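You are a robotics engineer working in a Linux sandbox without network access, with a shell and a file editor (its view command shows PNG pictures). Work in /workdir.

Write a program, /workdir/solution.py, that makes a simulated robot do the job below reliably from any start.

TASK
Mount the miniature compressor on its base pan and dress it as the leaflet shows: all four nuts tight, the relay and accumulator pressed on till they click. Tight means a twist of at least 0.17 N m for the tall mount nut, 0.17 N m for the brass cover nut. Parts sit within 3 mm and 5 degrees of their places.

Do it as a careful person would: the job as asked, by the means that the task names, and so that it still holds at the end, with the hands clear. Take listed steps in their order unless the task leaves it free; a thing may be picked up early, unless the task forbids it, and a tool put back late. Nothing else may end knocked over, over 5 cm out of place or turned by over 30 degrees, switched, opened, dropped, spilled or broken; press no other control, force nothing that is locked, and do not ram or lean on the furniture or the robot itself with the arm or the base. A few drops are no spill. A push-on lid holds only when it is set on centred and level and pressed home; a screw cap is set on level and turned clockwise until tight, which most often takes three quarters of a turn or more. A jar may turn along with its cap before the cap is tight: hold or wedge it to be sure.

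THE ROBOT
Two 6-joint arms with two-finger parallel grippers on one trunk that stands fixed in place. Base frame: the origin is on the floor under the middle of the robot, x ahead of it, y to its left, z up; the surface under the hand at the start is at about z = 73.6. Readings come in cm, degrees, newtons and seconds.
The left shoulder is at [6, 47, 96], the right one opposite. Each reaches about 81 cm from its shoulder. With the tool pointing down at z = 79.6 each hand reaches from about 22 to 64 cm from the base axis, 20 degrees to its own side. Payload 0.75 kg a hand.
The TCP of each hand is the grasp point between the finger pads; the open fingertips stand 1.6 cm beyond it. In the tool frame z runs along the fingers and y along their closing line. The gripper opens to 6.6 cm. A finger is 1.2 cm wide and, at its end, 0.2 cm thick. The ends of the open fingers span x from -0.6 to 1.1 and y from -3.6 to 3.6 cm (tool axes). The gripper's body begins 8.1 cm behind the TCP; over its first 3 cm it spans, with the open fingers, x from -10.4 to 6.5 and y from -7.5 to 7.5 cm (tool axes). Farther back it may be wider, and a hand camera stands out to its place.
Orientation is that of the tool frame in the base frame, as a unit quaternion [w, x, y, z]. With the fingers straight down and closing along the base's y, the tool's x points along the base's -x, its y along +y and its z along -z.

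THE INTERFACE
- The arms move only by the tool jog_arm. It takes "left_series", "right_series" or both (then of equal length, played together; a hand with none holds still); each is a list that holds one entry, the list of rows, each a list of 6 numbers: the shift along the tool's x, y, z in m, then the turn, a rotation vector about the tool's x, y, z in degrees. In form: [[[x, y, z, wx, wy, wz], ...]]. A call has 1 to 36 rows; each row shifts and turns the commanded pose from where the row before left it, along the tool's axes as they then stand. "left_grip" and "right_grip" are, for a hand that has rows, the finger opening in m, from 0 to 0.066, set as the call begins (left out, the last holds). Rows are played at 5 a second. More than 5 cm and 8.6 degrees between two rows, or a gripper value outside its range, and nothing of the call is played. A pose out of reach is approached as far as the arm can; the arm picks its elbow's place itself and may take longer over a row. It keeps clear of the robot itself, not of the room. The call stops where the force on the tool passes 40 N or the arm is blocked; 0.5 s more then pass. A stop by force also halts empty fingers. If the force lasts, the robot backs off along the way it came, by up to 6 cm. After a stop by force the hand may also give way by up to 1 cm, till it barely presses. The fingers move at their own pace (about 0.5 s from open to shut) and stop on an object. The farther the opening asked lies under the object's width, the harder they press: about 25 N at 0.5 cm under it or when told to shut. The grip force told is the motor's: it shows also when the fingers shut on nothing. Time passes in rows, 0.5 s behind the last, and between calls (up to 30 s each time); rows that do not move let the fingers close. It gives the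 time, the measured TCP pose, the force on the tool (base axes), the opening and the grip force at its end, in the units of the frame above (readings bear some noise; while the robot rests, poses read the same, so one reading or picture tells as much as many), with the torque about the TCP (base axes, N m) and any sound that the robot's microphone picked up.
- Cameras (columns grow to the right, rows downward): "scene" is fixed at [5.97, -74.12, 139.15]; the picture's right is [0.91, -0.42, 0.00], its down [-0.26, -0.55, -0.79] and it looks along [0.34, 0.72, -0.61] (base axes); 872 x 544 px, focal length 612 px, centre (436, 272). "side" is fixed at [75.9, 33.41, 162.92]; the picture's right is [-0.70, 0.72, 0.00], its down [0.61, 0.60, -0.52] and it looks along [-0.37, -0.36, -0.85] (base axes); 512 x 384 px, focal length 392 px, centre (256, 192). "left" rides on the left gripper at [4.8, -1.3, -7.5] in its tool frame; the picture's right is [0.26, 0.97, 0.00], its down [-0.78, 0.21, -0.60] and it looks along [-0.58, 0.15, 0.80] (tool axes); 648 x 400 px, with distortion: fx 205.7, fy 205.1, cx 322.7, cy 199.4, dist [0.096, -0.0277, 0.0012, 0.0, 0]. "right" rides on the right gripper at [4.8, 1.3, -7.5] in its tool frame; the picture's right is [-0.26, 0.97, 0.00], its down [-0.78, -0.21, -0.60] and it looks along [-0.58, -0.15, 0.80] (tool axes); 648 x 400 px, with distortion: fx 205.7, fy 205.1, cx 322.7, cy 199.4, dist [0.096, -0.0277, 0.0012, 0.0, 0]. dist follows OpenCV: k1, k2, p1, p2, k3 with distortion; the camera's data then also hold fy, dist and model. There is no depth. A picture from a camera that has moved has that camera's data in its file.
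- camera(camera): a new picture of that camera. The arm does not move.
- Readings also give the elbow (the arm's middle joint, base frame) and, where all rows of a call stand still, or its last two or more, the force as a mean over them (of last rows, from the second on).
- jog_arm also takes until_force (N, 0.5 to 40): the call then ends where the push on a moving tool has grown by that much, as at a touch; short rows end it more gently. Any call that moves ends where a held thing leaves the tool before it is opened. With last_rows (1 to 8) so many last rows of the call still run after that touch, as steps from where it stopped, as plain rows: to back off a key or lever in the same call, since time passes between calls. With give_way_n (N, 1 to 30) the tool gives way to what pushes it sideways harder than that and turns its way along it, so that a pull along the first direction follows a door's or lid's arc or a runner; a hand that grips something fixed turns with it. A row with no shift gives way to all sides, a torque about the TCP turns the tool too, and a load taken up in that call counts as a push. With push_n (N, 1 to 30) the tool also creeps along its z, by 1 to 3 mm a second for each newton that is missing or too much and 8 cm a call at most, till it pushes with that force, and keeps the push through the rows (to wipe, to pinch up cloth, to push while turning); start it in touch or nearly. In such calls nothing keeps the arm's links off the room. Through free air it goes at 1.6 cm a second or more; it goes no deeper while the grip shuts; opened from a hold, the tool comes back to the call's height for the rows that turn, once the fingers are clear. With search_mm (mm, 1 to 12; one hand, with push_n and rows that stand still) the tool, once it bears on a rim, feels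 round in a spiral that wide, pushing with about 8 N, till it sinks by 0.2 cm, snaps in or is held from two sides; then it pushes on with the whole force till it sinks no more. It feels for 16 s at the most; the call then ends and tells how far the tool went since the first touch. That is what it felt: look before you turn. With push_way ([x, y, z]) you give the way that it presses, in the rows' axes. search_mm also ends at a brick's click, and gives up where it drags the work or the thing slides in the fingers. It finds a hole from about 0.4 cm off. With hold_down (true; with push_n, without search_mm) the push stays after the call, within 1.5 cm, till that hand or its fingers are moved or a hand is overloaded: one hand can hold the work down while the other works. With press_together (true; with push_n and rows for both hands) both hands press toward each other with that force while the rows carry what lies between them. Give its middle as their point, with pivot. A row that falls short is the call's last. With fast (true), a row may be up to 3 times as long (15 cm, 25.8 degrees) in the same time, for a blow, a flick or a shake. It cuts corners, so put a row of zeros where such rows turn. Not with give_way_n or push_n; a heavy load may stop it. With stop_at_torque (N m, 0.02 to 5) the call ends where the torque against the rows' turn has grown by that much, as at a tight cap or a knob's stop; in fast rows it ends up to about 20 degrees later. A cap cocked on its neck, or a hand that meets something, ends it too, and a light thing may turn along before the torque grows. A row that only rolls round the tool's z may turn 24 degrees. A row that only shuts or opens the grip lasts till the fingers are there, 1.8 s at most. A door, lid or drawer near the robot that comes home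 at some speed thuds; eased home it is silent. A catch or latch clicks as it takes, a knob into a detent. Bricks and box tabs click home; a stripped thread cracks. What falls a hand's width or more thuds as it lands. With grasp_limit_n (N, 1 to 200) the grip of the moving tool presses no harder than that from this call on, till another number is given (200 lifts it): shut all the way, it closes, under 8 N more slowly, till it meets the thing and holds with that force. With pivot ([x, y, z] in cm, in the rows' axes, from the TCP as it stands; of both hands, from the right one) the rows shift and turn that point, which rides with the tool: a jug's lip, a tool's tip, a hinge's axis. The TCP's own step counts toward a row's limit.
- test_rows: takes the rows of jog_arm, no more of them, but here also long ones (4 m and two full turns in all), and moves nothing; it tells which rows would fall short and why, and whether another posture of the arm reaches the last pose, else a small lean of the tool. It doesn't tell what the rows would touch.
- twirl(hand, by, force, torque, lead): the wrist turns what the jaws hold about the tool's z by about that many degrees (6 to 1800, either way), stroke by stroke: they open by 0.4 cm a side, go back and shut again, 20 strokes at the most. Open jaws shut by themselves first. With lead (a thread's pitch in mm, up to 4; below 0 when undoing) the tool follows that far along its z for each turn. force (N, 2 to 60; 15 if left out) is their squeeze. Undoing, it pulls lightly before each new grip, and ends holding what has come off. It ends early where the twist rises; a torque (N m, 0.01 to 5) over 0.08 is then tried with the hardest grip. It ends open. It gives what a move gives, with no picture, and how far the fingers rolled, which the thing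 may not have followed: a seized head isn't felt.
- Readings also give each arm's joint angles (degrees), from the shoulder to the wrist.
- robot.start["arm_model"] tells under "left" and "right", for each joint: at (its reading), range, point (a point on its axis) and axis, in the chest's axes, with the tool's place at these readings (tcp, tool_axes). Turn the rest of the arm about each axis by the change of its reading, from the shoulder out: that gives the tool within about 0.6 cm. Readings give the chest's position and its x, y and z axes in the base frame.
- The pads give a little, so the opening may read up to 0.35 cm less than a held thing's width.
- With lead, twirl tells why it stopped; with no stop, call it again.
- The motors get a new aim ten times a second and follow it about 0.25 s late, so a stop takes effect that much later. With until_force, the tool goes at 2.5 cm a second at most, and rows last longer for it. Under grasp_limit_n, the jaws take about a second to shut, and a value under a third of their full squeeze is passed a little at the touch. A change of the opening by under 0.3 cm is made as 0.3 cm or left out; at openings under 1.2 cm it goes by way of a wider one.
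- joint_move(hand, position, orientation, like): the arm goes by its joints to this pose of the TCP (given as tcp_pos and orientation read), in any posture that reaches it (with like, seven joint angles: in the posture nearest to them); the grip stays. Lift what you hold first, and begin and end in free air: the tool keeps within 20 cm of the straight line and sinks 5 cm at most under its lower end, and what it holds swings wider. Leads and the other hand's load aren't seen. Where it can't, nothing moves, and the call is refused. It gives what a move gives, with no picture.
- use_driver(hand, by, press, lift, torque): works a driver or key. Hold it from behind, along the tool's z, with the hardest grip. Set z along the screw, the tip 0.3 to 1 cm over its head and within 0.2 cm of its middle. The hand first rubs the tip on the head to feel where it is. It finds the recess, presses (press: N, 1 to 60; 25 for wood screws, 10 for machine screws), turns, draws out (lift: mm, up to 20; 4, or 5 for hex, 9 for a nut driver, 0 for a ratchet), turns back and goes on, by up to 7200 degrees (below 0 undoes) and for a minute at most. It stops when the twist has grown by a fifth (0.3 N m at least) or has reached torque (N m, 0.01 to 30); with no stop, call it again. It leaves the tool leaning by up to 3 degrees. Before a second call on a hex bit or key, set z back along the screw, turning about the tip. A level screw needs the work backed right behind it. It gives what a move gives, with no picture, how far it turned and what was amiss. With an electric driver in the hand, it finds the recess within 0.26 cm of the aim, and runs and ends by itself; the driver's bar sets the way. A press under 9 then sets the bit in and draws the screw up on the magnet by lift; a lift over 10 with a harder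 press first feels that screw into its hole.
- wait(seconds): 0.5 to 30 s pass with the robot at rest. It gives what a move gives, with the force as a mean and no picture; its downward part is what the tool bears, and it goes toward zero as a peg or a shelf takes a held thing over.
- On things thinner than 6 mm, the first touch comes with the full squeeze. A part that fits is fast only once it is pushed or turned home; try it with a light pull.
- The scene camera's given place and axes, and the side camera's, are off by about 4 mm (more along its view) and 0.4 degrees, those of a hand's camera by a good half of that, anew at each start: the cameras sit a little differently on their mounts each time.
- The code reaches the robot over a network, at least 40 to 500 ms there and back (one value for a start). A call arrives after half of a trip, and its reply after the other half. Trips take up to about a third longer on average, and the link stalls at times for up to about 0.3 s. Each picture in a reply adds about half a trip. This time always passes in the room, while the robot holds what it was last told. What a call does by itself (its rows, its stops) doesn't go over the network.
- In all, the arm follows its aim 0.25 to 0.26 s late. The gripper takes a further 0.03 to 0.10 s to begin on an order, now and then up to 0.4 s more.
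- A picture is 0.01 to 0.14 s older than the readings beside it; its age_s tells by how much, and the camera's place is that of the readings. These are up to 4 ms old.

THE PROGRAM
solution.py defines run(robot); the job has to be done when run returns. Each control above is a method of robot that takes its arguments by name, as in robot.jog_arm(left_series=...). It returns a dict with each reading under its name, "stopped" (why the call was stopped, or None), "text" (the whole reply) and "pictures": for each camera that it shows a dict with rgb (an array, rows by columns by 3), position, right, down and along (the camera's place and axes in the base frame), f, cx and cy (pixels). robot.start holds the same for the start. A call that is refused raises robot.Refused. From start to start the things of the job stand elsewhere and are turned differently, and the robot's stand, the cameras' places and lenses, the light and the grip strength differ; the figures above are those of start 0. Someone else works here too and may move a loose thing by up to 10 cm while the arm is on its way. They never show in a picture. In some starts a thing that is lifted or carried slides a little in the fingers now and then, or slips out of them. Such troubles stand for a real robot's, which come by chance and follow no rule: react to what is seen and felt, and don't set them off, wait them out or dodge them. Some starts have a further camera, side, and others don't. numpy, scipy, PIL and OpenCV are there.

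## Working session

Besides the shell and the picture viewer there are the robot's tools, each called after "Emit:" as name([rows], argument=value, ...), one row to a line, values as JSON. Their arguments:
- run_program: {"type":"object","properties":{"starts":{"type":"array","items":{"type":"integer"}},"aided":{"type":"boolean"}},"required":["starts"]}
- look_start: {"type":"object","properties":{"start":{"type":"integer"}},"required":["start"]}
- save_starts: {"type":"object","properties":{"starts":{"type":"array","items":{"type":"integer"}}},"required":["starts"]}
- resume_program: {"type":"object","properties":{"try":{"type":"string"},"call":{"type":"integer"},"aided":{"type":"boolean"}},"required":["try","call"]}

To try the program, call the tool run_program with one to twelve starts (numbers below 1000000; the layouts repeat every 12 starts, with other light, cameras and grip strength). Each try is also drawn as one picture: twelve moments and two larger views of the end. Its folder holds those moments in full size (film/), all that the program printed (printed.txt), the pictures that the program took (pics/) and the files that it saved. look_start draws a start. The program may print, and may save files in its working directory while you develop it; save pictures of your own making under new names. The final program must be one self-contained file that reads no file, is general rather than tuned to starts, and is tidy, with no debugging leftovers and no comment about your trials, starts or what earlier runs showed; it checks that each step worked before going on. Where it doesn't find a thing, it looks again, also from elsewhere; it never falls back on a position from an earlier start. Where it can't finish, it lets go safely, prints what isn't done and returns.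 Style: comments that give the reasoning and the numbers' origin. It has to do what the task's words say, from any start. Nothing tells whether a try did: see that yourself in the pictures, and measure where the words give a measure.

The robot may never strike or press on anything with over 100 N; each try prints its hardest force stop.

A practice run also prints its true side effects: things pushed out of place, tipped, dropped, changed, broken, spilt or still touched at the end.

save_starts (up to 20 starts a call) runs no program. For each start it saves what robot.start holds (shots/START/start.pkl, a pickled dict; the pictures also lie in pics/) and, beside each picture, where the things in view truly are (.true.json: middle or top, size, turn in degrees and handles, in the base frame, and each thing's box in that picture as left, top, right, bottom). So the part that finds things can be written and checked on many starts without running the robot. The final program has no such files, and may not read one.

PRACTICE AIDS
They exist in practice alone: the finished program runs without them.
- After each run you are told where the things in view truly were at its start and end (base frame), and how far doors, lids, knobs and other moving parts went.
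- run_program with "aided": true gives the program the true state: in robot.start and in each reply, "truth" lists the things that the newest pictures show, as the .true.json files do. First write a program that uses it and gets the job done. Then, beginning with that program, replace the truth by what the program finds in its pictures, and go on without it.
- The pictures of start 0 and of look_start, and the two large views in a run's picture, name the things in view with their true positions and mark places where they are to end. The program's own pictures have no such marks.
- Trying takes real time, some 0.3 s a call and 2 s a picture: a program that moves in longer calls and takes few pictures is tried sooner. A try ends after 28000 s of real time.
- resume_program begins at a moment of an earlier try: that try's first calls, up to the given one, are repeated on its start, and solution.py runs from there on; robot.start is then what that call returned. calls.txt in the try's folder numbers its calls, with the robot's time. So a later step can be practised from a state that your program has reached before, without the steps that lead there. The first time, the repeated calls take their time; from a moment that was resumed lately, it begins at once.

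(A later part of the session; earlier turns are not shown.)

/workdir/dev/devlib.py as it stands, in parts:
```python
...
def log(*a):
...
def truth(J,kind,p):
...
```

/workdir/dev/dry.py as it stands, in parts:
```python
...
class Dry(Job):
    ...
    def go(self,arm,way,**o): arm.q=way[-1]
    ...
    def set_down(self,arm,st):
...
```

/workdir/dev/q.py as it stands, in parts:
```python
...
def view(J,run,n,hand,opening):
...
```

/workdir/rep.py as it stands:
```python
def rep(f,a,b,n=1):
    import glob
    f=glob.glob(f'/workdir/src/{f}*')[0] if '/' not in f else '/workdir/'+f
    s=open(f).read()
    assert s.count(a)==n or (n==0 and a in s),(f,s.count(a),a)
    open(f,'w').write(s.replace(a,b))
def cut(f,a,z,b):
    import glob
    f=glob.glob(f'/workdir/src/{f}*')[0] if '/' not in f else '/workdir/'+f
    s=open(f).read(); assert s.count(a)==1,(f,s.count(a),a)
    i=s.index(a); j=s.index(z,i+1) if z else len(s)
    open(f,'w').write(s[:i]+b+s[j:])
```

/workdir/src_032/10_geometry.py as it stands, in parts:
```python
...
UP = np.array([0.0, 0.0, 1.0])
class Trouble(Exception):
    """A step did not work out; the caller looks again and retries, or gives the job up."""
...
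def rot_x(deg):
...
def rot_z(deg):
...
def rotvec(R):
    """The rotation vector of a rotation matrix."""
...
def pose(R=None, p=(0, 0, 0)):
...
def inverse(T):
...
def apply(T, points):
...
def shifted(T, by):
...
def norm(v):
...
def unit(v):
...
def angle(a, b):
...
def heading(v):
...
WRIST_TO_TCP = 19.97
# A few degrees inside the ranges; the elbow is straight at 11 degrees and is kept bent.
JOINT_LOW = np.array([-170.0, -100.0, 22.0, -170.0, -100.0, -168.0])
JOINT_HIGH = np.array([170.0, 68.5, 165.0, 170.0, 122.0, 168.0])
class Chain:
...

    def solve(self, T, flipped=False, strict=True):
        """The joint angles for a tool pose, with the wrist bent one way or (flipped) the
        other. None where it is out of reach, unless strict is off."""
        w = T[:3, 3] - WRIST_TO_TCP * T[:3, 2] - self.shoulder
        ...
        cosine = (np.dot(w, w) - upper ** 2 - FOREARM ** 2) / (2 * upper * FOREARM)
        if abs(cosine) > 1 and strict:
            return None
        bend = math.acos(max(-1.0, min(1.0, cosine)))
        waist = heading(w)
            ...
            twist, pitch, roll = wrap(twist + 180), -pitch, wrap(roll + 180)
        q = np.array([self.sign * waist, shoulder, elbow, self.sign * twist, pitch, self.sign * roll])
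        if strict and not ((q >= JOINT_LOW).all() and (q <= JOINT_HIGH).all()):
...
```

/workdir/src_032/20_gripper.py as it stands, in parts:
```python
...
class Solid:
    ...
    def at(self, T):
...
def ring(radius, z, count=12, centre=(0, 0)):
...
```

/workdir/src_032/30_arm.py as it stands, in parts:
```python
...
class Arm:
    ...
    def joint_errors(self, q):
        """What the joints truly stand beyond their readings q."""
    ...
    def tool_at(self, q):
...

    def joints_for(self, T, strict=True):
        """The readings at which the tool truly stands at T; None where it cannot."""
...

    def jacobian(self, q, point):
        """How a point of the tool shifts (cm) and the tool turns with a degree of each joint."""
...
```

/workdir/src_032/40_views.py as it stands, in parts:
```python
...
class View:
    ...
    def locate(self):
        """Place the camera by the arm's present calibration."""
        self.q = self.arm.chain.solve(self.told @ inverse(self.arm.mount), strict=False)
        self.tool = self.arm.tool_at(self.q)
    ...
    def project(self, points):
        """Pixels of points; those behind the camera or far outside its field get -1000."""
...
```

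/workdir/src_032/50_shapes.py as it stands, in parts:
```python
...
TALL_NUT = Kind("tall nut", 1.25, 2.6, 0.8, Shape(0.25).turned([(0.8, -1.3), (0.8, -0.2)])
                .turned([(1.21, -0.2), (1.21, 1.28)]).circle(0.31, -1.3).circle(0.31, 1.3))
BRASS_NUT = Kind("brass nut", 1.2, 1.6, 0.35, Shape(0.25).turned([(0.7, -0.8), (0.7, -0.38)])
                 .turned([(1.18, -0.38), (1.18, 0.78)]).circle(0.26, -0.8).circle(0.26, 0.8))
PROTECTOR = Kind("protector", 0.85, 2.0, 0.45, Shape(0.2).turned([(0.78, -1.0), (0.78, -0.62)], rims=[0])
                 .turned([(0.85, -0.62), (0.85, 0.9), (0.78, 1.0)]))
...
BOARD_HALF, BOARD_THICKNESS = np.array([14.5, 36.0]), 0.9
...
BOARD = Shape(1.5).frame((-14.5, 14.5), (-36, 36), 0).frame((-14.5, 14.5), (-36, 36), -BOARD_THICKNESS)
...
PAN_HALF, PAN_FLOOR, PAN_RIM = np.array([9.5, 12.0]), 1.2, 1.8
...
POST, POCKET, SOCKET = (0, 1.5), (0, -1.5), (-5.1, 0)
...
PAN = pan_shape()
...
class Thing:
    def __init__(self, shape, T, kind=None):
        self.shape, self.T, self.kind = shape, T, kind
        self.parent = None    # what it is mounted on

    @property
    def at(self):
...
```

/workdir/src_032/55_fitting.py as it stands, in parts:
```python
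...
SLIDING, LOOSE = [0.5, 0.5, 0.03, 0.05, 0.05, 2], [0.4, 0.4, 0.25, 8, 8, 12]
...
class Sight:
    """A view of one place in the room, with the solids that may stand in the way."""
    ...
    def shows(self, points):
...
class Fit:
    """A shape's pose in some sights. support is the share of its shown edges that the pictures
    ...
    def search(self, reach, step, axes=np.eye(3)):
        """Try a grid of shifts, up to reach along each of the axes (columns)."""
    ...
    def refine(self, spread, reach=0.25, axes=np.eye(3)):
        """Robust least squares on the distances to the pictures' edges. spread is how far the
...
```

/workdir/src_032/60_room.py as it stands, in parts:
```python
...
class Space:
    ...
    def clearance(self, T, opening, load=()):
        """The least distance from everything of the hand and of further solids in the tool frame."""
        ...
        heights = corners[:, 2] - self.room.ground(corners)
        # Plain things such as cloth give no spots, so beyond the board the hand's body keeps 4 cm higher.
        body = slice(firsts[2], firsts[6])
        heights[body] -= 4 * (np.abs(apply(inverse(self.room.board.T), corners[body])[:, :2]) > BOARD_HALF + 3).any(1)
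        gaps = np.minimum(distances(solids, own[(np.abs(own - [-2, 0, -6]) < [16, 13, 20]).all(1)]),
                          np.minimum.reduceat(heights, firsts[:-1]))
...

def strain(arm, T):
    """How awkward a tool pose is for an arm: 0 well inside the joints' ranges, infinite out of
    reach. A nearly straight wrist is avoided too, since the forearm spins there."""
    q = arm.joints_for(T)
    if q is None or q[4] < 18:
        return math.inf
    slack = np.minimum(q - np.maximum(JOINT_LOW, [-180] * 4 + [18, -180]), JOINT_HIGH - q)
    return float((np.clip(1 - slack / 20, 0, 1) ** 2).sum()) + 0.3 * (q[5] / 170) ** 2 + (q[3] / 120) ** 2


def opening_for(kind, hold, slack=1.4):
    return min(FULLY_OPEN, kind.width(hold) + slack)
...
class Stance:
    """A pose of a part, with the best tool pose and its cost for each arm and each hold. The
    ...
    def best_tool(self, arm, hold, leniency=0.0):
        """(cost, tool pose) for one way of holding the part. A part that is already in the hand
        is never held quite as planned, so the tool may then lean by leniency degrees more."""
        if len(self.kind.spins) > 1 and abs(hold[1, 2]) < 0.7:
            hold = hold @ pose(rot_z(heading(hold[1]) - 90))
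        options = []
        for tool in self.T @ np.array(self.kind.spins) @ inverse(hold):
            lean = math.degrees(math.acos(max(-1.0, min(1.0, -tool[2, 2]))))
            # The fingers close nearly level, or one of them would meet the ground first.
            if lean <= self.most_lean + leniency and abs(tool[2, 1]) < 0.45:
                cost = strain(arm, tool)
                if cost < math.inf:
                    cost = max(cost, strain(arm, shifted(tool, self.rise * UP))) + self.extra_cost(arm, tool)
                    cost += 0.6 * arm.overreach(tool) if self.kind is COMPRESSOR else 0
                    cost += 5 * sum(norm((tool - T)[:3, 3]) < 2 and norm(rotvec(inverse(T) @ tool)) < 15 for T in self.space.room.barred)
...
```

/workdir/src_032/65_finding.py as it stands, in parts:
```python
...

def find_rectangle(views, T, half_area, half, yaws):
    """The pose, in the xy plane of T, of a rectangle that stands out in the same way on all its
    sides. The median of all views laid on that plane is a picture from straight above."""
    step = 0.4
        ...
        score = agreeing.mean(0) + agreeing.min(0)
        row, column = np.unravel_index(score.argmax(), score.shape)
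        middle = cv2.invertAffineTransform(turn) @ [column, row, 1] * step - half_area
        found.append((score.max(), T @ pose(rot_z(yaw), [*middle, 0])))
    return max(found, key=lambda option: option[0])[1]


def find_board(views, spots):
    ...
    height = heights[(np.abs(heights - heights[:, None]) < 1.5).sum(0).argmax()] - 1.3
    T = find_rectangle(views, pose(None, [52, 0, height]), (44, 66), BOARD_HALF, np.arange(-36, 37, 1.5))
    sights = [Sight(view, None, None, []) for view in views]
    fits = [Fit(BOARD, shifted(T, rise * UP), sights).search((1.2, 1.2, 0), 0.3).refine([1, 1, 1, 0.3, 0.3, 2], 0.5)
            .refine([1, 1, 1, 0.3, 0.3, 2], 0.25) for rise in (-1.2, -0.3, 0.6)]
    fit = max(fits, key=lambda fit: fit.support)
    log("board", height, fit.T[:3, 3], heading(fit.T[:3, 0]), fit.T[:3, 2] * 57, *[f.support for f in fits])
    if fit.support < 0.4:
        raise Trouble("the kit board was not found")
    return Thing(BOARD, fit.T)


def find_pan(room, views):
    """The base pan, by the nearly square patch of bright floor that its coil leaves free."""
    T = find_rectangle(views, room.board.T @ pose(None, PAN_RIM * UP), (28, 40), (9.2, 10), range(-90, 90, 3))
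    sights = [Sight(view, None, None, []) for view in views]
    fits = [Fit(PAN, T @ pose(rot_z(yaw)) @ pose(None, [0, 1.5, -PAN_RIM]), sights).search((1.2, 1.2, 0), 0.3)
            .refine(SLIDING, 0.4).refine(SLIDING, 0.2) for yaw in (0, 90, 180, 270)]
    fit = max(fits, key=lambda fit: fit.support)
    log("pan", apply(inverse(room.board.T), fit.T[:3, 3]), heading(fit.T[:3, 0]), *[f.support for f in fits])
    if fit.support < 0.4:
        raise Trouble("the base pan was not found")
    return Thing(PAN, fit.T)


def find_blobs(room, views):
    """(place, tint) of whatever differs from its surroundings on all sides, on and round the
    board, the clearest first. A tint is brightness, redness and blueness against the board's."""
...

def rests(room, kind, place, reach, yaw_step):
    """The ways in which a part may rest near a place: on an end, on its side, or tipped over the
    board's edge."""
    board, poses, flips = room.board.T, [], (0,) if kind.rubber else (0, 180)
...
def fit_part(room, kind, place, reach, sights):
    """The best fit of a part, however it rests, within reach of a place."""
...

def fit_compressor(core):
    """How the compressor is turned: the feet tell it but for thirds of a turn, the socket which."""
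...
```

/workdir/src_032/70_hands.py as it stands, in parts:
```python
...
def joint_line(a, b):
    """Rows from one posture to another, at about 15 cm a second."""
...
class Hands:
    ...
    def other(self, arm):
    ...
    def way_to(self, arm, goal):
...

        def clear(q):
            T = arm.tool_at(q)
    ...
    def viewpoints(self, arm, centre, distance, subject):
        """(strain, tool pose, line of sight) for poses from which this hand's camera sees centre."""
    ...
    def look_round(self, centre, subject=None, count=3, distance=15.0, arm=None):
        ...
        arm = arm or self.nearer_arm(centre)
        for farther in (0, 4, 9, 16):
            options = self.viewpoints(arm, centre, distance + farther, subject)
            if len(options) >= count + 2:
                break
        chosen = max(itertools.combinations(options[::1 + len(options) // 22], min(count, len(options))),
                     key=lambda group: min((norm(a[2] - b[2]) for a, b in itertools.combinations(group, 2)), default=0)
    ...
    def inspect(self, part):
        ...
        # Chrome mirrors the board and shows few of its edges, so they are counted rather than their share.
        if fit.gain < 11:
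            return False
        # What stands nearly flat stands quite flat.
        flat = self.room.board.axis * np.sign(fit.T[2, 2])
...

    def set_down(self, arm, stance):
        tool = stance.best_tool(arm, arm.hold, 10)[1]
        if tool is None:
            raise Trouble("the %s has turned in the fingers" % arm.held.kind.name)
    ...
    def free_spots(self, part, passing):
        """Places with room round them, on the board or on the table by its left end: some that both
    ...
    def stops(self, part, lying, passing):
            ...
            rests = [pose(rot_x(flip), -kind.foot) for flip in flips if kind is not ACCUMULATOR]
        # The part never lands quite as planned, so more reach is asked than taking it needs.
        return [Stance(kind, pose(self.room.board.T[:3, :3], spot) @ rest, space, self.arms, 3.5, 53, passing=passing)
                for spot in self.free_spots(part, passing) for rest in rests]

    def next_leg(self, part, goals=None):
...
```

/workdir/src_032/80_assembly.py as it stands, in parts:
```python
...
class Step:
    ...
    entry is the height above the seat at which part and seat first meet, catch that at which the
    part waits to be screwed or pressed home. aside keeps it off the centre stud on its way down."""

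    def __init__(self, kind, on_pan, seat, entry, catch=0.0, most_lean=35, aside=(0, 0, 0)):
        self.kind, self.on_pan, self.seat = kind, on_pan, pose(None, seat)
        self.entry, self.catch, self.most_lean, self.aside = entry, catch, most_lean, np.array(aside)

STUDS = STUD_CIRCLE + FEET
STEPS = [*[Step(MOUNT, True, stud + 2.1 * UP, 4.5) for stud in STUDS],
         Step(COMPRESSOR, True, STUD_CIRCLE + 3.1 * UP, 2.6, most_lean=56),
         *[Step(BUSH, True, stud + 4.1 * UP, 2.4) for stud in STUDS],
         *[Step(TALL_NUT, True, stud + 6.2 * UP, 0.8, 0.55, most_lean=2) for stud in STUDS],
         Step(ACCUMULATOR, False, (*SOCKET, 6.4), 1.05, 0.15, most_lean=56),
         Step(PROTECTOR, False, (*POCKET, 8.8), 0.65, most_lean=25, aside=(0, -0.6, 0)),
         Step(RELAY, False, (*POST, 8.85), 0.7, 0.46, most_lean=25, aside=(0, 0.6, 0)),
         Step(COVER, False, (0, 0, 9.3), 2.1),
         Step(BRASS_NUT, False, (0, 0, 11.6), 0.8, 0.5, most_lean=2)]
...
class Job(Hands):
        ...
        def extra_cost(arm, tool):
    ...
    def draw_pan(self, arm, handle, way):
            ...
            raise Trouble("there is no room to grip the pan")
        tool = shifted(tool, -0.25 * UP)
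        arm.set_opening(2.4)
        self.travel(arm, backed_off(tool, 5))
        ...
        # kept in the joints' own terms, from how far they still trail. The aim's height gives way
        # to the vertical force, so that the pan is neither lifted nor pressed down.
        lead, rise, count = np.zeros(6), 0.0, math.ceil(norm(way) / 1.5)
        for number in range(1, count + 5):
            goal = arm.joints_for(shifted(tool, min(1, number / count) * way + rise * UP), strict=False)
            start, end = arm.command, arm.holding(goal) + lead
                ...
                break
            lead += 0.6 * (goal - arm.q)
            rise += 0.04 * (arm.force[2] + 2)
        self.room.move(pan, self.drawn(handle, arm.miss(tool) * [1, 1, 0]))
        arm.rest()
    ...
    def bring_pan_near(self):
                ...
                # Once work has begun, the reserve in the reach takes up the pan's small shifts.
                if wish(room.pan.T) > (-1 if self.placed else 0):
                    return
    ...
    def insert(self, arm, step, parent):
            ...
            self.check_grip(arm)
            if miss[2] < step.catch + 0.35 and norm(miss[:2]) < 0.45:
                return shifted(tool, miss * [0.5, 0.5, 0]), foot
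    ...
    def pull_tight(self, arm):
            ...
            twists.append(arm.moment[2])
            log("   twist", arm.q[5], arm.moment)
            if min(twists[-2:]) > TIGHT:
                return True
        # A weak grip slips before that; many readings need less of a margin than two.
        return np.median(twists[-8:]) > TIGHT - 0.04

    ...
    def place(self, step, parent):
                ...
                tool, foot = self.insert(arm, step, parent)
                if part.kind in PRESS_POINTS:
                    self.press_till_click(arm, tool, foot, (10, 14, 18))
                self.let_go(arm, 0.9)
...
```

```bash
cd /workdir; cat > /tmp/e.py <<'E'
from rep import *
# strict goes away
rep('10','''    def solve(self, T, flipped=False, strict=True):
        """The joint angles for a tool pose, with the wrist bent one way or (flipped) the
        other. None where it is out of reach, unless strict is off."""''','''    def solve(self, T, flipped=False):
        """The joint angles for a tool pose, with the wrist bent one way or (flipped) the
        other. Toward a pose out of reach the arm is stretched straight."""''')
rep('10','''        if abs(cosine) > 1 and strict:
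            return None
''','')
cut('10','        q = np.array([self.sign * waist',None,'''        return np.array([self.sign * waist, shoulder, elbow, self.sign * twist, pitch, self.sign * roll])


''')
rep('10','''# A few degrees inside the ranges; the elbow is straight at 11 degrees and is kept bent.
JOINT_LOW = np.array([-170.0, -100.0, 22.0, -170.0, -100.0, -168.0])''','''# A few degrees inside the ranges. The elbow is straight at 11 degrees and is kept bent; so is the
# wrist, since the forearm spins where that is straight.
JOINT_LOW = np.array([-170.0, -100.0, 22.0, -170.0, 18.0, -168.0])''')
cut('30','    def joints_for(','    def jacobian','''    def joints_for(self, T):
        """The readings at which the tool truly stands at T."""
        q = self.chain.solve(inverse(self.base) @ T)
        return q - self.joint_errors(q - self.errors[:6])

''')
for f in ('30','70','80'): rep(f,', strict=False','',0)
cut('60','def strain(','def opening_for','''def strain(arm, T):
    """How awkward a tool pose is for an arm: 0 well inside the joints' ranges, infinite out of reach."""
    true, q = arm.chain.solve(inverse(arm.base) @ T), arm.joints_for(T)
    true[4] = q[4]    # the robot plans its rows by the readings, so the wrist has to be bent in these
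    if (true < JOINT_LOW).any() or (true > JOINT_HIGH).any():
        return math.inf
    slack = np.minimum(q - JOINT_LOW, JOINT_HIGH - q)
    return float((np.clip(1 - slack / 20, 0, 1) ** 2).sum()) + 0.3 * (q[5] / 170) ** 2 + (q[3] / 120) ** 2


''')
rep('60','''        is never held quite as planned, so the tool may then lean by leniency degrees more."""''','''        is never held quite as planned, so the tool may then lean by leniency degrees more, and use
        up the few millimetres of reach and of clearance that a plan keeps in reserve."""''')
rep('60','''                    cost = max(cost, strain(arm, shifted(tool, self.rise * UP))) + self.extra_cost(arm, tool)
''','''                    reserve = 0 if leniency else 0.8 * tool[:3, 2] * [1, 1, 0]
                    cost = max(strain(arm, shifted(tool, rise * UP + reserve)) for rise in (0, self.rise)) + self.extra_cost(arm, tool)
''')
rep('60','''        # Plain things such as cloth give no spots, so beyond the board the hand's body keeps 4 cm higher.
        body = slice(firsts[2], firsts[6])
        heights[body] -= 4 * (np.abs(apply(inverse(self.room.board.T), corners[body])[:, :2]) > BOARD_HALF + 3).any(1)
''','''        # Plain things such as cloth give no spots, so over the rest of the table the hand's body keeps 4 cm higher.
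        body = slice(firsts[2], firsts[6])
        places = apply(inverse(self.room.board.T), corners[body])[:, :2]
        heights[body] -= 4 * ((np.abs(places) > BOARD_HALF + 3).any(1) & (places[:, 0] > -BOARD_HALF[0] - 3))
''')
# ways
cut('70','        def clear(q):','    def go(','''        def lack(q):
            T = arm.tool_at(q)
            needs = [0.7 * gap - 0.1 + 0.2 * norm((T - end)[:2, 3]) + 0.01 * norm(rotvec(inverse(end) @ T))
                     for end, gap in zip(ends, gaps)]
            gap = space.clearance(T, arm.opening, load)
            return min(1.5 + arm.weight / 10, *needs) - gap if gap > min(0.3, *gaps) - 0.2 else math.inf

        def line(a, b):
            return joint_line(a, b) if np.abs(b - a).max() > 0.3 else []

        def raised(end, height, slant):
            way = UP + slant * unit((arm.chain.shoulder - end[:3, 3]) * [1, 1, 0])
            return np.clip(arm.joints_for(shifted(end, way * max(0.0, height - end[2, 3]))), JOINT_LOW - 3, JOINT_HIGH + 3)

        narrow = []
        for slants, lift in itertools.product(((0, 0), (0, 0.6), (0.6, 0), (0.6, 0.6)), (0, 2, 4, 7, 10, 14, 19, 25)):
            up, down = (raised(end, lift + min(ends[0][2, 3], ends[1][2, 3]), slant) for end, slant in zip(ends, slants))
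            rising, way = line(arm.q, up), line(up, down) + line(down, goal)
            narrow.append((max(map(lack, rising * bool(slants[0]) + way), default=0), rising + way or [goal]))
            if narrow[-1][0] <= 0:
                break
        lacking, way = min(narrow, key=lambda option: option[0])
        if lacking == math.inf:
            self.room.barred.append(ends[1])
            raise Trouble("there is no free way for the %s hand" % arm.hand)
        return way

''')
rep('70','''        for farther in (0, 4, 9, 16):
            options = self.viewpoints(arm, centre, distance + farther, subject)
            if len(options) >= count + 2:
                break
''','''        options = []
        for farther in (0, 2, 5, 9, 16):
            options += self.viewpoints(arm, centre, distance + farther, subject)
            # Lines of sight that scatter by 0.25 radians give the depth well enough.
            if len(options) >= count + 2 and (farther > 5 or norm(np.std([option[2] for option in options], axis=0)) > 0.25):
                break
''')
rep('70','''        if fit.gain < 11:
            return False
''','''        if fit.gain < 11 or (kind in PALE_KINDS and fit.support < 0.5 and any(
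                fit_part(self.room, rival, place, 0.9, sights).support > fit.support + 0.1 for rival in PALE_KINDS)):
            return False
        if kind is PROTECTOR:
            tell_ends_apart(fit)
''')
rep('65','''def fit_compressor(core):''','''def tell_ends_apart(fit):
    """The protector's ends hardly differ in outline, but its metal base is 15 % bluer than its body.
    Standing, it is upright unless that shows at its top."""
    def blueness(z):
        points, colours = apply(fit.T, ring(PROTECTOR.radius, z, 24)), []
        for sight in fit.sights:
            facing = (unit(points - points.mean(0)) * unit(sight.view.eye - points)).sum(1) > 0.4
            colours += list(sight.view.colours(sight.view.project(points)[None])[0, facing & sight.shows(points)])
        return np.median([math.log((blue + 8) / (red + 8)) for red, _, blue in colours]) if len(colours) > 4 else math.nan

    if fit.T[2, 2] < -0.5:
        fit.T = fit.T @ pose(rot_x(180))
    if blueness(0.8) - blueness(0) > 0.07:
        fit.T = fit.T @ pose(rot_x(180))
    fit.refine(LOOSE, 0.15)


def fit_compressor(core):''')
rep('65','''

def rests(room''','''# These are alike in size and tint, so that from afar one may be taken for another.
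PALE_KINDS = (TALL_NUT, BRASS_NUT, PROTECTOR)


def rests(room''')
# repeated stops
rep('50','''        self.parent = None    # what it is mounted on
''','''        self.parent = None    # what it is mounted on
        self.stopovers = []   # the poses at which it has been set down
''')
rep('70','''        # The part never lands quite as planned, so more reach is asked than taking it needs.
        return [Stance(kind, pose(self.room.board.T[:3, :3], spot) @ rest, space, self.arms, 3.5, 53, passing=passing)
                for spot in self.free_spots(part, passing) for rest in rests]
''','''
        def stop(T):
            # A part that has been here before did not get on from here.
            visits = sum(norm((T - U)[:3, 3]) < 2.5 and angle(T[:3, 2], U[:3, 2]) < 20 for U in part.stopovers)
            # It never lands quite as planned, so more reach is asked than taking it needs.
            return Stance(kind, T, space, self.arms, 3.5, 53, extra_cost=lambda arm, tool: 2 * visits, passing=passing)

        return [stop(pose(self.room.board.T[:3, :3], spot) @ rest) for spot in self.free_spots(part, passing) for rest in rests]
''')
rep('70','''    def set_down(self, arm, stance):
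''','''    def set_down(self, arm, stance):
        arm.held.stopovers.append(stance.T)
''')
# steps
rep('80','''    part waits to be screwed or pressed home. aside keeps it off the centre stud on its way down."""''','''    part waits to be screwed or pressed home. From drop cm above that it gets there by itself. aside
    keeps it off the centre stud on its way down."""''')
rep('80','catch=0.0, most_lean=35, aside','catch=0.0, drop=0.35, most_lean=35, aside')
rep('80','self.entry, self.catch, self.most_lean, self.aside = entry, catch, most_lean, np.array(aside)','self.entry, self.catch, self.drop, self.most_lean, self.aside = entry, catch, drop, most_lean, np.array(aside)')
rep('80','stud + 2.1 * UP, 4.5)','stud + 2.1 * UP, 4.5, drop=2.3)')
rep('80','stud + 4.1 * UP, 2.4)','stud + 4.1 * UP, 2.4, drop=1.0)')
rep('80','(0, 0, 9.3), 2.1)','(0, 0, 9.3), 2.1, drop=0.7)')
rep('80','(*POCKET, 8.8), 0.65, most','(*POCKET, 8.7), 0.75, 0.1, most')
rep('80','miss[2] < step.catch + 0.35','miss[2] < step.catch + step.drop')
rep('80','''                if part.kind in PRESS_POINTS:
                    self.press_till_click''','''                if step.catch:
                    self.press_till_click''')
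rep('80','''            if min(twists[-2:]) > TIGHT:
                return True
        # A weak grip slips before that; many readings need less of a margin than two.
        return np.median(twists[-8:]) > TIGHT - 0.04''','''            if len(twists) > 1 and min(twists[-2:]) > TIGHT:
                return True
        # A weak grip slips before that; five readings need less of a margin than two.
        return np.convolve(twists, np.full(5, 0.2)).max() > TIGHT - 0.025''')
rep('80','''log("   twist", arm.q[5], arm.moment)''','''log("   twist", truth(self, TALL_NUT if arm.tool[2, 3] < self.room.board.at[2] + 11 else BRASS_NUT, arm.tool[:3, 3]), arm.q[5], arm.moment)''')
rep('80','''        tool = shifted(tool, -0.25 * UP)
''','''        # As deep as may be; the corner of a leaning fingertip is lower than its middle.
        tool = shifted(tool, (0.9 * abs(tool[2, 0]) - 0.25) * UP)
''')
rep('80','''        # to the vertical force, so that the pan is neither lifted nor pressed down.
''','''        # to the vertical force, from before the start: pressed down, the pan would not slide.
''')
rep('80','''        for number in range(1, count + 5):
            goal = arm.joints_for(shifted(tool, min(1, number / count) * way + rise * UP))''','''        for number in range(-2, count + 5):
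            goal = arm.joints_for(shifted(tool, np.clip(number / count, 0, 1) * way + rise * UP))''')
rep('80','''            lead += 0.6 * (goal - arm.q)
            rise += 0.04 * (arm.force[2] + 2)
''','''            lead += 0.6 * (goal - arm.q) * (number > 0)
            rise += 0.04 * (arm.force[2] + 2)
        if arm.stopped:
            self.room.barred.append(tool)
''')
rep('80','(-1 if self.placed else 0)','(-0.3 if self.placed else 0.3)')
# board candidates
rep('65','''    """The pose, in the xy plane of T, of a rectangle that stands out in the same way on all its
    sides.''','''    """Poses, in the xy plane of T, of rectangles that stand out in the same way on all their sides, the
    clearest first.''')
rep('65','def find_rectangle(','def find_rectangles(')
rep('65','''        row, column = np.unravel_index(score.argmax(), score.shape)
        middle = cv2.invertAffineTransform(turn) @ [column, row, 1] * step - half_area
        found.append((score.max(), T @ pose(rot_z(yaw), [*middle, 0])))
    return max(found, key=lambda option: option[0])[1]
''','''        for row, column in np.argwhere((score == ndimage.maximum_filter(score, 15)) & (score > 0.6 * score.max())):
            middle = cv2.invertAffineTransform(turn) @ [column, row, 1] * step - half_area
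            found.append((score[row, column], T @ pose(rot_z(yaw), [*middle, 0])))
    while found:
        best = max(found, key=lambda option: option[0])[1]
        yield best
        found = [option for option in found if norm((option[1] - best)[:3, 3]) > 2.5 or angle(option[1][:3, 0], best[:3, 0]) > 7]
''')
cut('65','    T = find_rectangle(views, pose(None, [52','def find_blobs','''    sights = [Sight(view, None, None, []) for view in views]
    for T in itertools.islice(find_rectangles(views, pose(None, [52, 0, height]), (44, 66), BOARD_HALF, np.arange(-36, 37, 1.5)), 8):
        fits = [Fit(BOARD, shifted(T, rise * UP), sights).search((1.2, 1.2, 0), 0.3).refine([1, 1, 1, 0.3, 0.3, 2], 0.5)
                .refine([1, 1, 1, 0.3, 0.3, 2], 0.25) for rise in (-1.2, -0.3, 0.6)]
        fit = max(fits, key=lambda fit: fit.support)
        log("board", height, fit.T[:3, 3], heading(fit.T[:3, 0]), fit.T[:3, 2] * 57, *[f.support for f in fits])
        if fit.support > 1.4:
            return Thing(BOARD, fit.T)
    raise Trouble("the kit board was not found")


def find_pan(room, views):
    """The base pan, by the nearly square patch of bright floor that its coil leaves free."""
    sights = [Sight(view, None, None, []) for view in views]
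    for T in itertools.islice(find_rectangles(views, room.board.T @ pose(None, PAN_RIM * UP), (28, 40), (9.2, 10), range(-90, 90, 3)), 6):
        fits = [Fit(PAN, T @ pose(rot_z(yaw)) @ pose(None, [0, 1.5, -PAN_RIM]), sights).search((1.2, 1.2, 0), 0.3)
                .refine(SLIDING, 0.4).refine(SLIDING, 0.2) for yaw in (0, 90, 180, 270)]
        fit = max(fits, key=lambda fit: fit.support)
        log("pan", apply(inverse(room.board.T), fit.T[:3, 3]), heading(fit.T[:3, 0]), *[f.support for f in fits])
        if fit.support > 1.4:
            return Thing(PAN, fit.T)
    raise Trouble("the base pan was not found")


''')
E
PYTHONPATH=. python3 /tmp/e.py; grep -n strict src/* dev/dry.py; sed -i 's/,False)/)/g' dev/dry.py; sed -i 's/, strict=False//' src/40*; ./mk; sed -n 1,183p src/40_views.py
```

```text
src/40_views.py:17:        self.q = self.arm.chain.solve(self.told @ inverse(self.arm.mount), strict=False)
# ---------------------------------------------------------------------------------------------
# Pictures from the hand cameras, and the arms' calibration from them.
# ---------------------------------------------------------------------------------------------

class View:
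    def __init__(self, arm, picture, told):
        self.arm, self.told, self.opening = arm, told, arm.opening
        self.rgb = np.ascontiguousarray(picture["rgb"], np.uint8)
        self.focal = np.array([picture["f"], picture.get("fy", picture["f"])], float)
        # The given centre counts from the picture's corner, array indices from a pixel's middle.
        self.centre = np.array([picture["cx"], picture["cy"]], float) - 0.5
        self.dist = np.array(picture.get("dist", np.zeros(5)), float)
        self.locate()

    def locate(self):
        """Place the camera by the arm's present calibration."""
        self.q = self.arm.chain.solve(self.told @ inverse(self.arm.mount))
        self.tool = self.arm.tool_at(self.q)
        self.camera = self.arm.camera_at(self.q)
        self.eye = self.camera[:3, 3]

    def project(self, points):
        """Pixels of points; those behind the camera or far outside its field get -1000."""
        c = (np.asarray(points, float) - self.eye) @ self.camera[:3, :3]
        depth = np.maximum(c[..., 2], 1e-3)
        x, y = c[..., 0] / depth, c[..., 1] / depth
        r2 = x * x + y * y
        k1, k2, p1, p2, k3 = self.dist
        radial = 1 + r2 * (k1 + r2 * (k2 + r2 * k3))
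        uv = np.stack([x * radial + 2 * p1 * x * y + p2 * (r2 + 2 * x * x),
                       y * radial + 2 * p2 * x * y + p1 * (r2 + 2 * y * y)], axis=-1) * self.focal + self.centre
        return np.where((r2 < 3.2)[..., None], uv, -1000.0)

    def colours(self, uv):
        """The picture's colours at a two-dimensional array of pixels."""
        return cv2.remap(self.rgb, uv.astype(np.float32), None, cv2.INTER_LINEAR,
                         borderMode=cv2.BORDER_REPLICATE).astype(np.float32)

    def slopes(self, pixels):
        """Pixels as x / z and y / z in the camera's frame."""
        K = np.array([[self.focal[0], 0, self.centre[0]], [0, self.focal[1], self.centre[1]], [0, 0, 1]])
        return cv2.undistortPointsIter(np.asarray(pixels, float).reshape(-1, 1, 2), K, self.dist,
                                       None, None, (3, 30, 1e-8)).reshape(-1, 2)

    def free_mask(self, margin=4):
        """The pixels that the hand's own fingers leave free."""
        mask = np.ones(self.rgb.shape[:2], np.uint8)
        share = np.linspace(0, 1, 25)[:, None, None, None]
        for finger in gripper(self.opening)[:2]:
            corners = apply(self.tool, finger.corners)
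            uv = self.project((share * corners[:, None] + (1 - share) * corners).reshape(-1, 3))
            cv2.fillConvexPoly(mask, cv2.convexHull(uv[uv[:, 0] > -999].round().astype(np.int32)), 0)
        return cv2.erode(mask, np.ones((2 * margin + 1,) * 2, np.uint8), borderValue=0)


class Features:
    """The small SIFT features of a view, and their matches with those of other views."""

    def __init__(self, view):
        # The square root brings out the pattern of the dim floor.
        grey = np.sqrt(255.0 * cv2.cvtColor(view.rgb, cv2.COLOR_RGB2GRAY)).astype(np.uint8)
        sift = cv2.SIFT_create(contrastThreshold=0.008, enable_precise_upscale=True)
        keys = [key for key in sift.detect(grey, view.free_mask(6)) if key.size < 10]
        keys, descriptors = sift.compute(grey, sorted(keys, key=lambda key: -key.response)[:800])
        if len(keys) < 2:
            keys, descriptors = [cv2.KeyPoint(0, 0, 1)] * 2, np.ones((2, 128), np.float32)
        self.view = view
        self.slopes = view.slopes([key.pt for key in keys])
        self.descriptors = np.sqrt(descriptors / descriptors.sum(1, keepdims=True))
        self.alike = {}

    def rays(self, which):
        return unit(np.column_stack([self.slopes[which], np.ones(len(which))])) @ self.view.camera[:3, :3].T

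    def matches(self, other, clearness, gate):
        """Rows (ratio, own number, other number) of mutual best matches whose runner-up is
        clearly worse and whose rays pass each other within gate degrees."""
        if other not in self.alike:
            likeness = self.descriptors @ other.descriptors.T
            best = likeness.argmax(1)
            own = np.flatnonzero(likeness.argmax(0)[best] == np.arange(len(best)))
            gaps = np.sqrt(np.maximum(2 + 2 * np.partition(-likeness[own], 1, axis=1)[:, :2], 1e-9))
            self.alike[other] = gaps[:, 0] / gaps[:, 1], own, best[own]
        ratio, own, theirs = self.alike[other]
        planes = unit(np.cross(other.view.eye - self.view.eye, self.rays(own)))
        keep = (ratio < clearness) & (np.abs((planes * other.rays(theirs)).sum(1)) < math.radians(gate))
        return zip(ratio[keep], own[keep], theirs[keep])


def feature_tracks(features, clearness, gate):
    """For each spot of the room, {view number: feature number}. The clearest matches are joined
    first, and none that would put a spot twice into one view."""
    links = sorted((ratio, i, a, j, b) for i, j in itertools.combinations(range(len(features)), 2)
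                   for ratio, a, b in features[i].matches(features[j], clearness, gate))
    track_of = {}
    for _, i, a, j, b in links:
        one, two = track_of.setdefault((i, a), {i: a}), track_of.setdefault((j, b), {j: b})
        if one.keys().isdisjoint(two):
            one.update(two)
            track_of.update(dict.fromkeys(two.items(), one))
    return list({id(track): track for track in track_of.values() if len(track) >= 3}.values())


def camera_derivatives(arms, views):
    """How each camera shifts and turns (radians, own axes) with each error of the arms."""
    size, step = len(ERROR_SPREAD), 1e-3
    derivatives = np.zeros((len(views), 6, size * len(arms)))
    for n, arm in enumerate(arms):
        errors = arm.errors
        for k in range(size):
            arm.set_errors(errors + step * np.eye(size)[k])
            for i, view in enumerate(views):
                if view.arm is arm:
                    T = arm.camera_at(view.q)
                    derivatives[i, :3, n * size + k] = (T[:3, 3] - view.eye) / step
                    derivatives[i, 3:, n * size + k] = np.radians(rotvec(inverse(view.camera) @ T)) / step
        arm.set_errors(errors)
    return derivatives


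def calibrate(arms, features, gate):
    """Bundle adjustment: find the arms' errors with which all views agree on where the spots of
    the room are. The cameras are off by less than gate degrees beforehand. Returns the
    well-fixed spots."""
    views = [f.view for f in features]
    tracks = feature_tracks(features, 0.75 if gate > 2 else 0.9, gate)
    if len(tracks) < 30:
        raise Trouble("too little detail in the pictures to calibrate the arms")
    spot = np.array([n for n, track in enumerate(tracks) for _ in track])
    seen_in = np.array([i for track in tracks for i in track])
    slopes = np.array([features[i].slopes[k] for track in tracks for i, k in track.items()])
    firsts = np.flatnonzero(np.diff(spot, prepend=-1))
    prior = 1 / np.tile(ERROR_SPREAD, len(arms)) ** 2
    focal, noise = views[0].focal[0], 0.4

    def per_spot(values):
        return np.add.reduceat(values, firsts)

    spots = None
    for round_number in range(14 if gate > 2 else 6):
        for view in views:
            view.locate()
        cameras = np.array([view.camera for view in views])[seen_in]
        R, eyes = cameras[:, :3, :3], cameras[:, :3, 3]
        rays = unit(np.einsum("nij,nj->ni", R, np.column_stack([slopes, np.ones(len(slopes))])))
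        if round_number in (0, 3, 6):
            # Intersect the rays; a faint pull to 50 cm keeps nearly parallel ones in front.
            across = np.eye(3) - rays[:, :, None] * rays[:, None, :]
            pull = 2e-5 * gate ** 2 * 0.3 ** round_number
            spots = np.linalg.solve(per_spot(across + pull * np.eye(3)),
                                    per_spot(across @ eyes[..., None] + pull * (eyes + 50 * rays)[..., None]))[..., 0]
            derivatives = camera_derivatives(arms, views)[seen_in]
        c = np.einsum("ni,nij->nj", spots[spot] - eyes, R)
        depth = np.maximum(c[:, 2:], 3)
        misses = (c[:, :2] / depth - slopes) * focal
        miss = np.linalg.norm(misses, axis=1)
        weight = (c[:, 2] > 3) / noise / np.sqrt(1 + (miss / max(noise, 3 * gate * 0.6 ** round_number)) ** 2)
        J = np.zeros((len(c), 2, 3))
        J[:, 0, 0] = J[:, 1, 1] = 1
        J[:, :, 2] = -c[:, :2] / depth
        J *= (weight * focal / depth[:, 0])[:, None, None]
        by_spot = J @ R.transpose(0, 2, 1)
        by_error = np.concatenate([-by_spot, np.cross(J, c[:, None, :])], axis=2) @ derivatives
        misses = (misses * weight[:, None])[..., None]
        # The spots are eliminated (Schur complement), which leaves a small system in the errors.
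        spread = np.linalg.inv(per_spot(by_spot.transpose(0, 2, 1) @ by_spot) + 1e-3 * np.eye(3))
        coupling = per_spot(by_error.transpose(0, 2, 1) @ by_spot)
        spot_slope = per_spot(by_spot.transpose(0, 2, 1) @ misses)
        reduced = coupling @ spread
        A = by_error.reshape(-1, len(prior))
        errors = np.concatenate([arm.errors for arm in arms])
        change = -np.linalg.solve(A.T @ A + np.diag(prior) - np.tensordot(reduced, coupling, ([0, 2], [0, 2])),
                                  A.T @ misses.ravel() + prior * errors - (reduced @ spot_slope).sum(0)[:, 0])
        spots -= (spread @ (spot_slope + (change @ coupling)[..., None]))[..., 0]
        for arm, own in zip(arms, np.split(errors + change, len(arms))):
            arm.set_errors(own)
    for view in views:
        view.locate()
    fixed = (np.maximum.reduceat(miss, firsts) < 1.2) & (np.trace(spread, axis1=1, axis2=2) < 0.25)
    log("calibration", gate, len(tracks), fixed.sum(), np.median(miss), np.bincount(seen_in[miss < 1]))
    return spots[fixed]
```

```bash
cd /workdir && ls && wc -l src/* && cat mk && grep -n "support > 1.4" src/*
```

```text
dev
lg
lq
mk
mont.py
mx
pics
rep.py
runs
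shots
showtrue.py
sm
snaps.py
solution.py
src
src_026
src_029
src_032
start0
tw
v
   158 src/10_geometry.py
    71 src/20_gripper.py
   279 src/30_arm.py
   183 src/40_views.py
   191 src/50_shapes.py
   149 src/55_fitting.py
   170 src/60_room.py
   252 src/65_finding.py
   442 src/70_hands.py
   523 src/80_assembly.py
  2418 total
#!/bin/bash
# mk [UPTO] [RESUME] [SKIP]
cd /workdir; cat src/*.py dev/devlib.py > solution.py; echo "UPTO=${1:-99}; RESUME='${2:-}'; SKIP=[${3:-}]" >> solution.py; cat dev/main.py >> solution.py; python3 -c "import solution"
src/65_finding.py:63:        if fit.support > 1.4:
src/65_finding.py:76:        if fit.support > 1.4:
```

```bash
cd /workdir && cat src/10* src/20*
```

```text
import functools
import itertools
import math
import re

import cv2
import numpy as np
from scipy import ndimage, spatial

HANDS = ("left", "right")
OTHER = {"left": "right", "right": "left"}
UP = np.array([0.0, 0.0, 1.0])


class Trouble(Exception):
    """A step did not work out; the caller looks again and retries, or gives the job up."""


# ---------------------------------------------------------------------------------------------
# Rigid geometry. Lengths are cm, angles degrees, poses 4 x 4 matrices in the base frame.
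# ---------------------------------------------------------------------------------------------

def rot_x(deg):
    c, s = math.cos(math.radians(deg)), math.sin(math.radians(deg))
    return np.array([[1, 0, 0], [0, c, -s], [0, s, c]])


def rot_y(deg):
    c, s = math.cos(math.radians(deg)), math.sin(math.radians(deg))
    return np.array([[c, 0, s], [0, 1, 0], [-s, 0, c]])


def rot_z(deg):
    c, s = math.cos(math.radians(deg)), math.sin(math.radians(deg))
    return np.array([[c, -s, 0], [s, c, 0], [0, 0, 1]])


def rot(vector):
    """The rotation matrix of a rotation vector."""
    return cv2.Rodrigues(np.radians(np.asarray(vector, float)))[0]


def rotvec(R):
    """The rotation vector of a rotation matrix."""
    v = np.array([R[2, 1] - R[1, 2], R[0, 2] - R[2, 0], R[1, 0] - R[0, 1]]) / 2
    sine, cosine = norm(v), (R[0, 0] + R[1, 1] + R[2, 2] - 1) / 2
    if sine < 1e-9:
        return np.degrees(v if cosine > 0 else cv2.Rodrigues(np.array(R[:3, :3]))[0].ravel())
    return v * (math.degrees(math.atan2(sine, cosine)) / sine)


def pose(R=None, p=(0, 0, 0)):
    T = np.eye(4)
    if R is not None:
        T[:3, :3] = R
    T[:3, 3] = p
    return T


def inverse(T):
    return pose(T[:3, :3].T, -T[:3, :3].T @ T[:3, 3])


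def apply(T, points):
    return np.asarray(points, float) @ T[:3, :3].T + T[:3, 3]


def shifted(T, by):
    return pose(T[:3, :3], T[:3, 3] + by)


def between(A, B, t):
    """The pose a share t of the way from A to B."""
    turn = rotvec(A[:3, :3].T @ B[:3, :3])
    return pose(A[:3, :3] @ rot(turn * t), A[:3, 3] + t * (B[:3, 3] - A[:3, 3]))


def norm(v):
    return math.sqrt(float(np.dot(v, v)))


def unit(v):
    v = np.asarray(v, float)
    return v / np.maximum(np.linalg.norm(v, axis=-1, keepdims=True), 1e-12)


def angle(a, b):
    return math.degrees(math.acos(np.clip(np.dot(unit(a), unit(b)), -1, 1)))


def wrap(deg):
    return (deg + 180) % 360 - 180


def heading(v):
    return math.degrees(math.atan2(v[1], v[0]))


def swing(a, b):
    """The least rotation that takes direction a to direction b."""
    axis = np.cross(a, b)
    if norm(axis) < 1e-9:
        axis = np.cross(a, [1, 0, 0] if abs(a[0]) < 0.9 else [0, 1, 0])
    return rot(unit(axis) * angle(a, b))


# ---------------------------------------------------------------------------------------------
# Kinematics. The link lengths and joint ranges are those of robot.start["arm_model"]; the
# third of its seven joints is fixed and left out here.
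# ---------------------------------------------------------------------------------------------

MIRROR = {"left": -1.0, "right": 1.0}
UPPER_ARM = np.array([5.955, 0.0, 30.0])
FOREARM = 30.0
WRIST_TO_TCP = 19.97
# A few degrees inside the ranges. The elbow is straight at 11 degrees and is kept bent; so is the
# wrist, since the forearm spins where that is straight.
JOINT_LOW = np.array([-170.0, -100.0, 22.0, -170.0, 18.0, -168.0])
JOINT_HIGH = np.array([170.0, 68.5, 165.0, 170.0, 122.0, 168.0])


class Chain:
    """Forward and inverse kinematics of one arm, whose three wrist axes meet in a point."""

    def __init__(self, hand, shoulder):
        self.sign, self.shoulder = MIRROR[hand], np.asarray(shoulder, float)

    def links(self, q):
        """The elbow, the wrist and the tool pose at the joint angles q."""
        R = rot_z(self.sign * q[0]) @ rot_y(q[1])
        elbow = self.shoulder + R @ UPPER_ARM
        R = R @ rot_y(q[2])
        wrist = elbow + FOREARM * R[:, 2]
        R = R @ rot_z(self.sign * q[3]) @ rot_y(q[4]) @ rot_z(self.sign * q[5])
        return elbow, wrist, pose(R, wrist + WRIST_TO_TCP * R[:, 2])

    def forward(self, q):
        return self.links(q)[2]

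    def solve(self, T, flipped=False):
        """The joint angles for a tool pose, with the wrist bent one way or (flipped) the
        other. Toward a pose out of reach the arm is stretched straight."""
        w = T[:3, 3] - WRIST_TO_TCP * T[:3, 2] - self.shoulder
        upper, crank = norm(UPPER_ARM), math.degrees(math.atan2(UPPER_ARM[0], UPPER_ARM[2]))
        cosine = (np.dot(w, w) - upper ** 2 - FOREARM ** 2) / (2 * upper * FOREARM)
        bend = math.acos(max(-1.0, min(1.0, cosine)))
        waist = heading(w)
        shoulder = math.degrees(math.atan2(math.hypot(w[0], w[1]), w[2])
                                - math.atan2(FOREARM * math.sin(bend), upper + FOREARM * math.cos(bend))) - crank
        elbow = math.degrees(bend) + crank
        M = (rot_z(waist) @ rot_y(shoulder + elbow)).T @ T[:3, :3]
        pitch = math.degrees(math.acos(max(-1.0, min(1.0, M[2, 2]))))
        twist, roll = heading(M[:2, 2]), heading((-M[2, 0], M[2, 1]))
        if flipped:
            twist, pitch, roll = wrap(twist + 180), -pitch, wrap(roll + 180)
        return np.array([self.sign * waist, shoulder, elbow, self.sign * twist, pitch, self.sign * roll])


# ---------------------------------------------------------------------------------------------
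# Convex bodies, and the gripper as a set of them.
# ---------------------------------------------------------------------------------------------

class Solid:
    """A convex body: its corners, and its faces as rows (outward normal, offset)."""

    def __init__(self, corners, faces=None):
        self.corners = np.asarray(corners, float)
        if faces is None:
            faces = np.unique(spatial.ConvexHull(self.corners).equations.round(4), axis=0)
        self.faces = faces

    def middle(self):
        return self.corners.mean(0)

    def radius(self):
        return np.linalg.norm(self.corners - self.middle, axis=1).max()

    def at(self, T):
        return Solid(apply(T, self.corners), self.faces @ inverse(T))


def slab(xs, ys, zs):
    return list(itertools.product(xs, ys, zs))


def ring(radius, z, count=12, centre=(0, 0)):
    a = np.arange(count) * (2 * math.pi / count)
    return np.column_stack([centre[0] + radius * np.cos(a), centre[1] + radius * np.sin(a), np.full(count, z)])


def stacked(solids):
    """The faces of several solids in one array, and the row at which each solid begins."""
    return np.vstack([s.faces for s in solids]), np.cumsum([0] + [len(s.faces) for s in solids[:-1]])


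def distances(solids, points):
    """For each solid, about how far the nearest of the points is from it."""
    faces, firsts = stacked(solids)
    return np.maximum.reduceat(faces[:, :3] @ points.T + faces[:, 3:], firsts).min(1, initial=20)


FULLY_OPEN = 6.6
FINGERTIP = 1.6
PAD = np.array([0.32, 0.0, 1.15])    # where the fingers take hold, in the tool frame


@functools.lru_cache(maxsize=None)
def gripper_solids(opening_mm):
    """The gripper in the tool frame, fingers first. The sizes are the robot's data, filled in
    from pictures of one hand taken by the other."""
    solids = []
    for side in (-1, 1):
        def across(*ys):
            return [side * (opening_mm / 20 + y) for y in ys]
        solids.append(Solid(slab((-0.2, 0.85), across(0, 0.2), [FINGERTIP])
                            + slab((-2.75, 2.85), across(0.5, 3.05), (-4.8, -7.3))))
    solids.append(Solid(slab((-4.0, 3.3), (-7.5, 7.5), (-7.3, -11))))      # slide
    solids.append(Solid(slab((3.3, 6.5), (-2.3, 2.3), (-7.1, -10))))       # hand camera
    solids.append(Solid(slab((-12.0, -4.0), (-2.4, 2.4), (-9.6, -15))))    # bracket opposite it
    solids.append(Solid(np.vstack([ring(4.2, -10, 8), ring(4.2, -23, 8)])))  # wrist
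    return solids


def gripper(opening):
    return gripper_solids(round(10 * opening))
```

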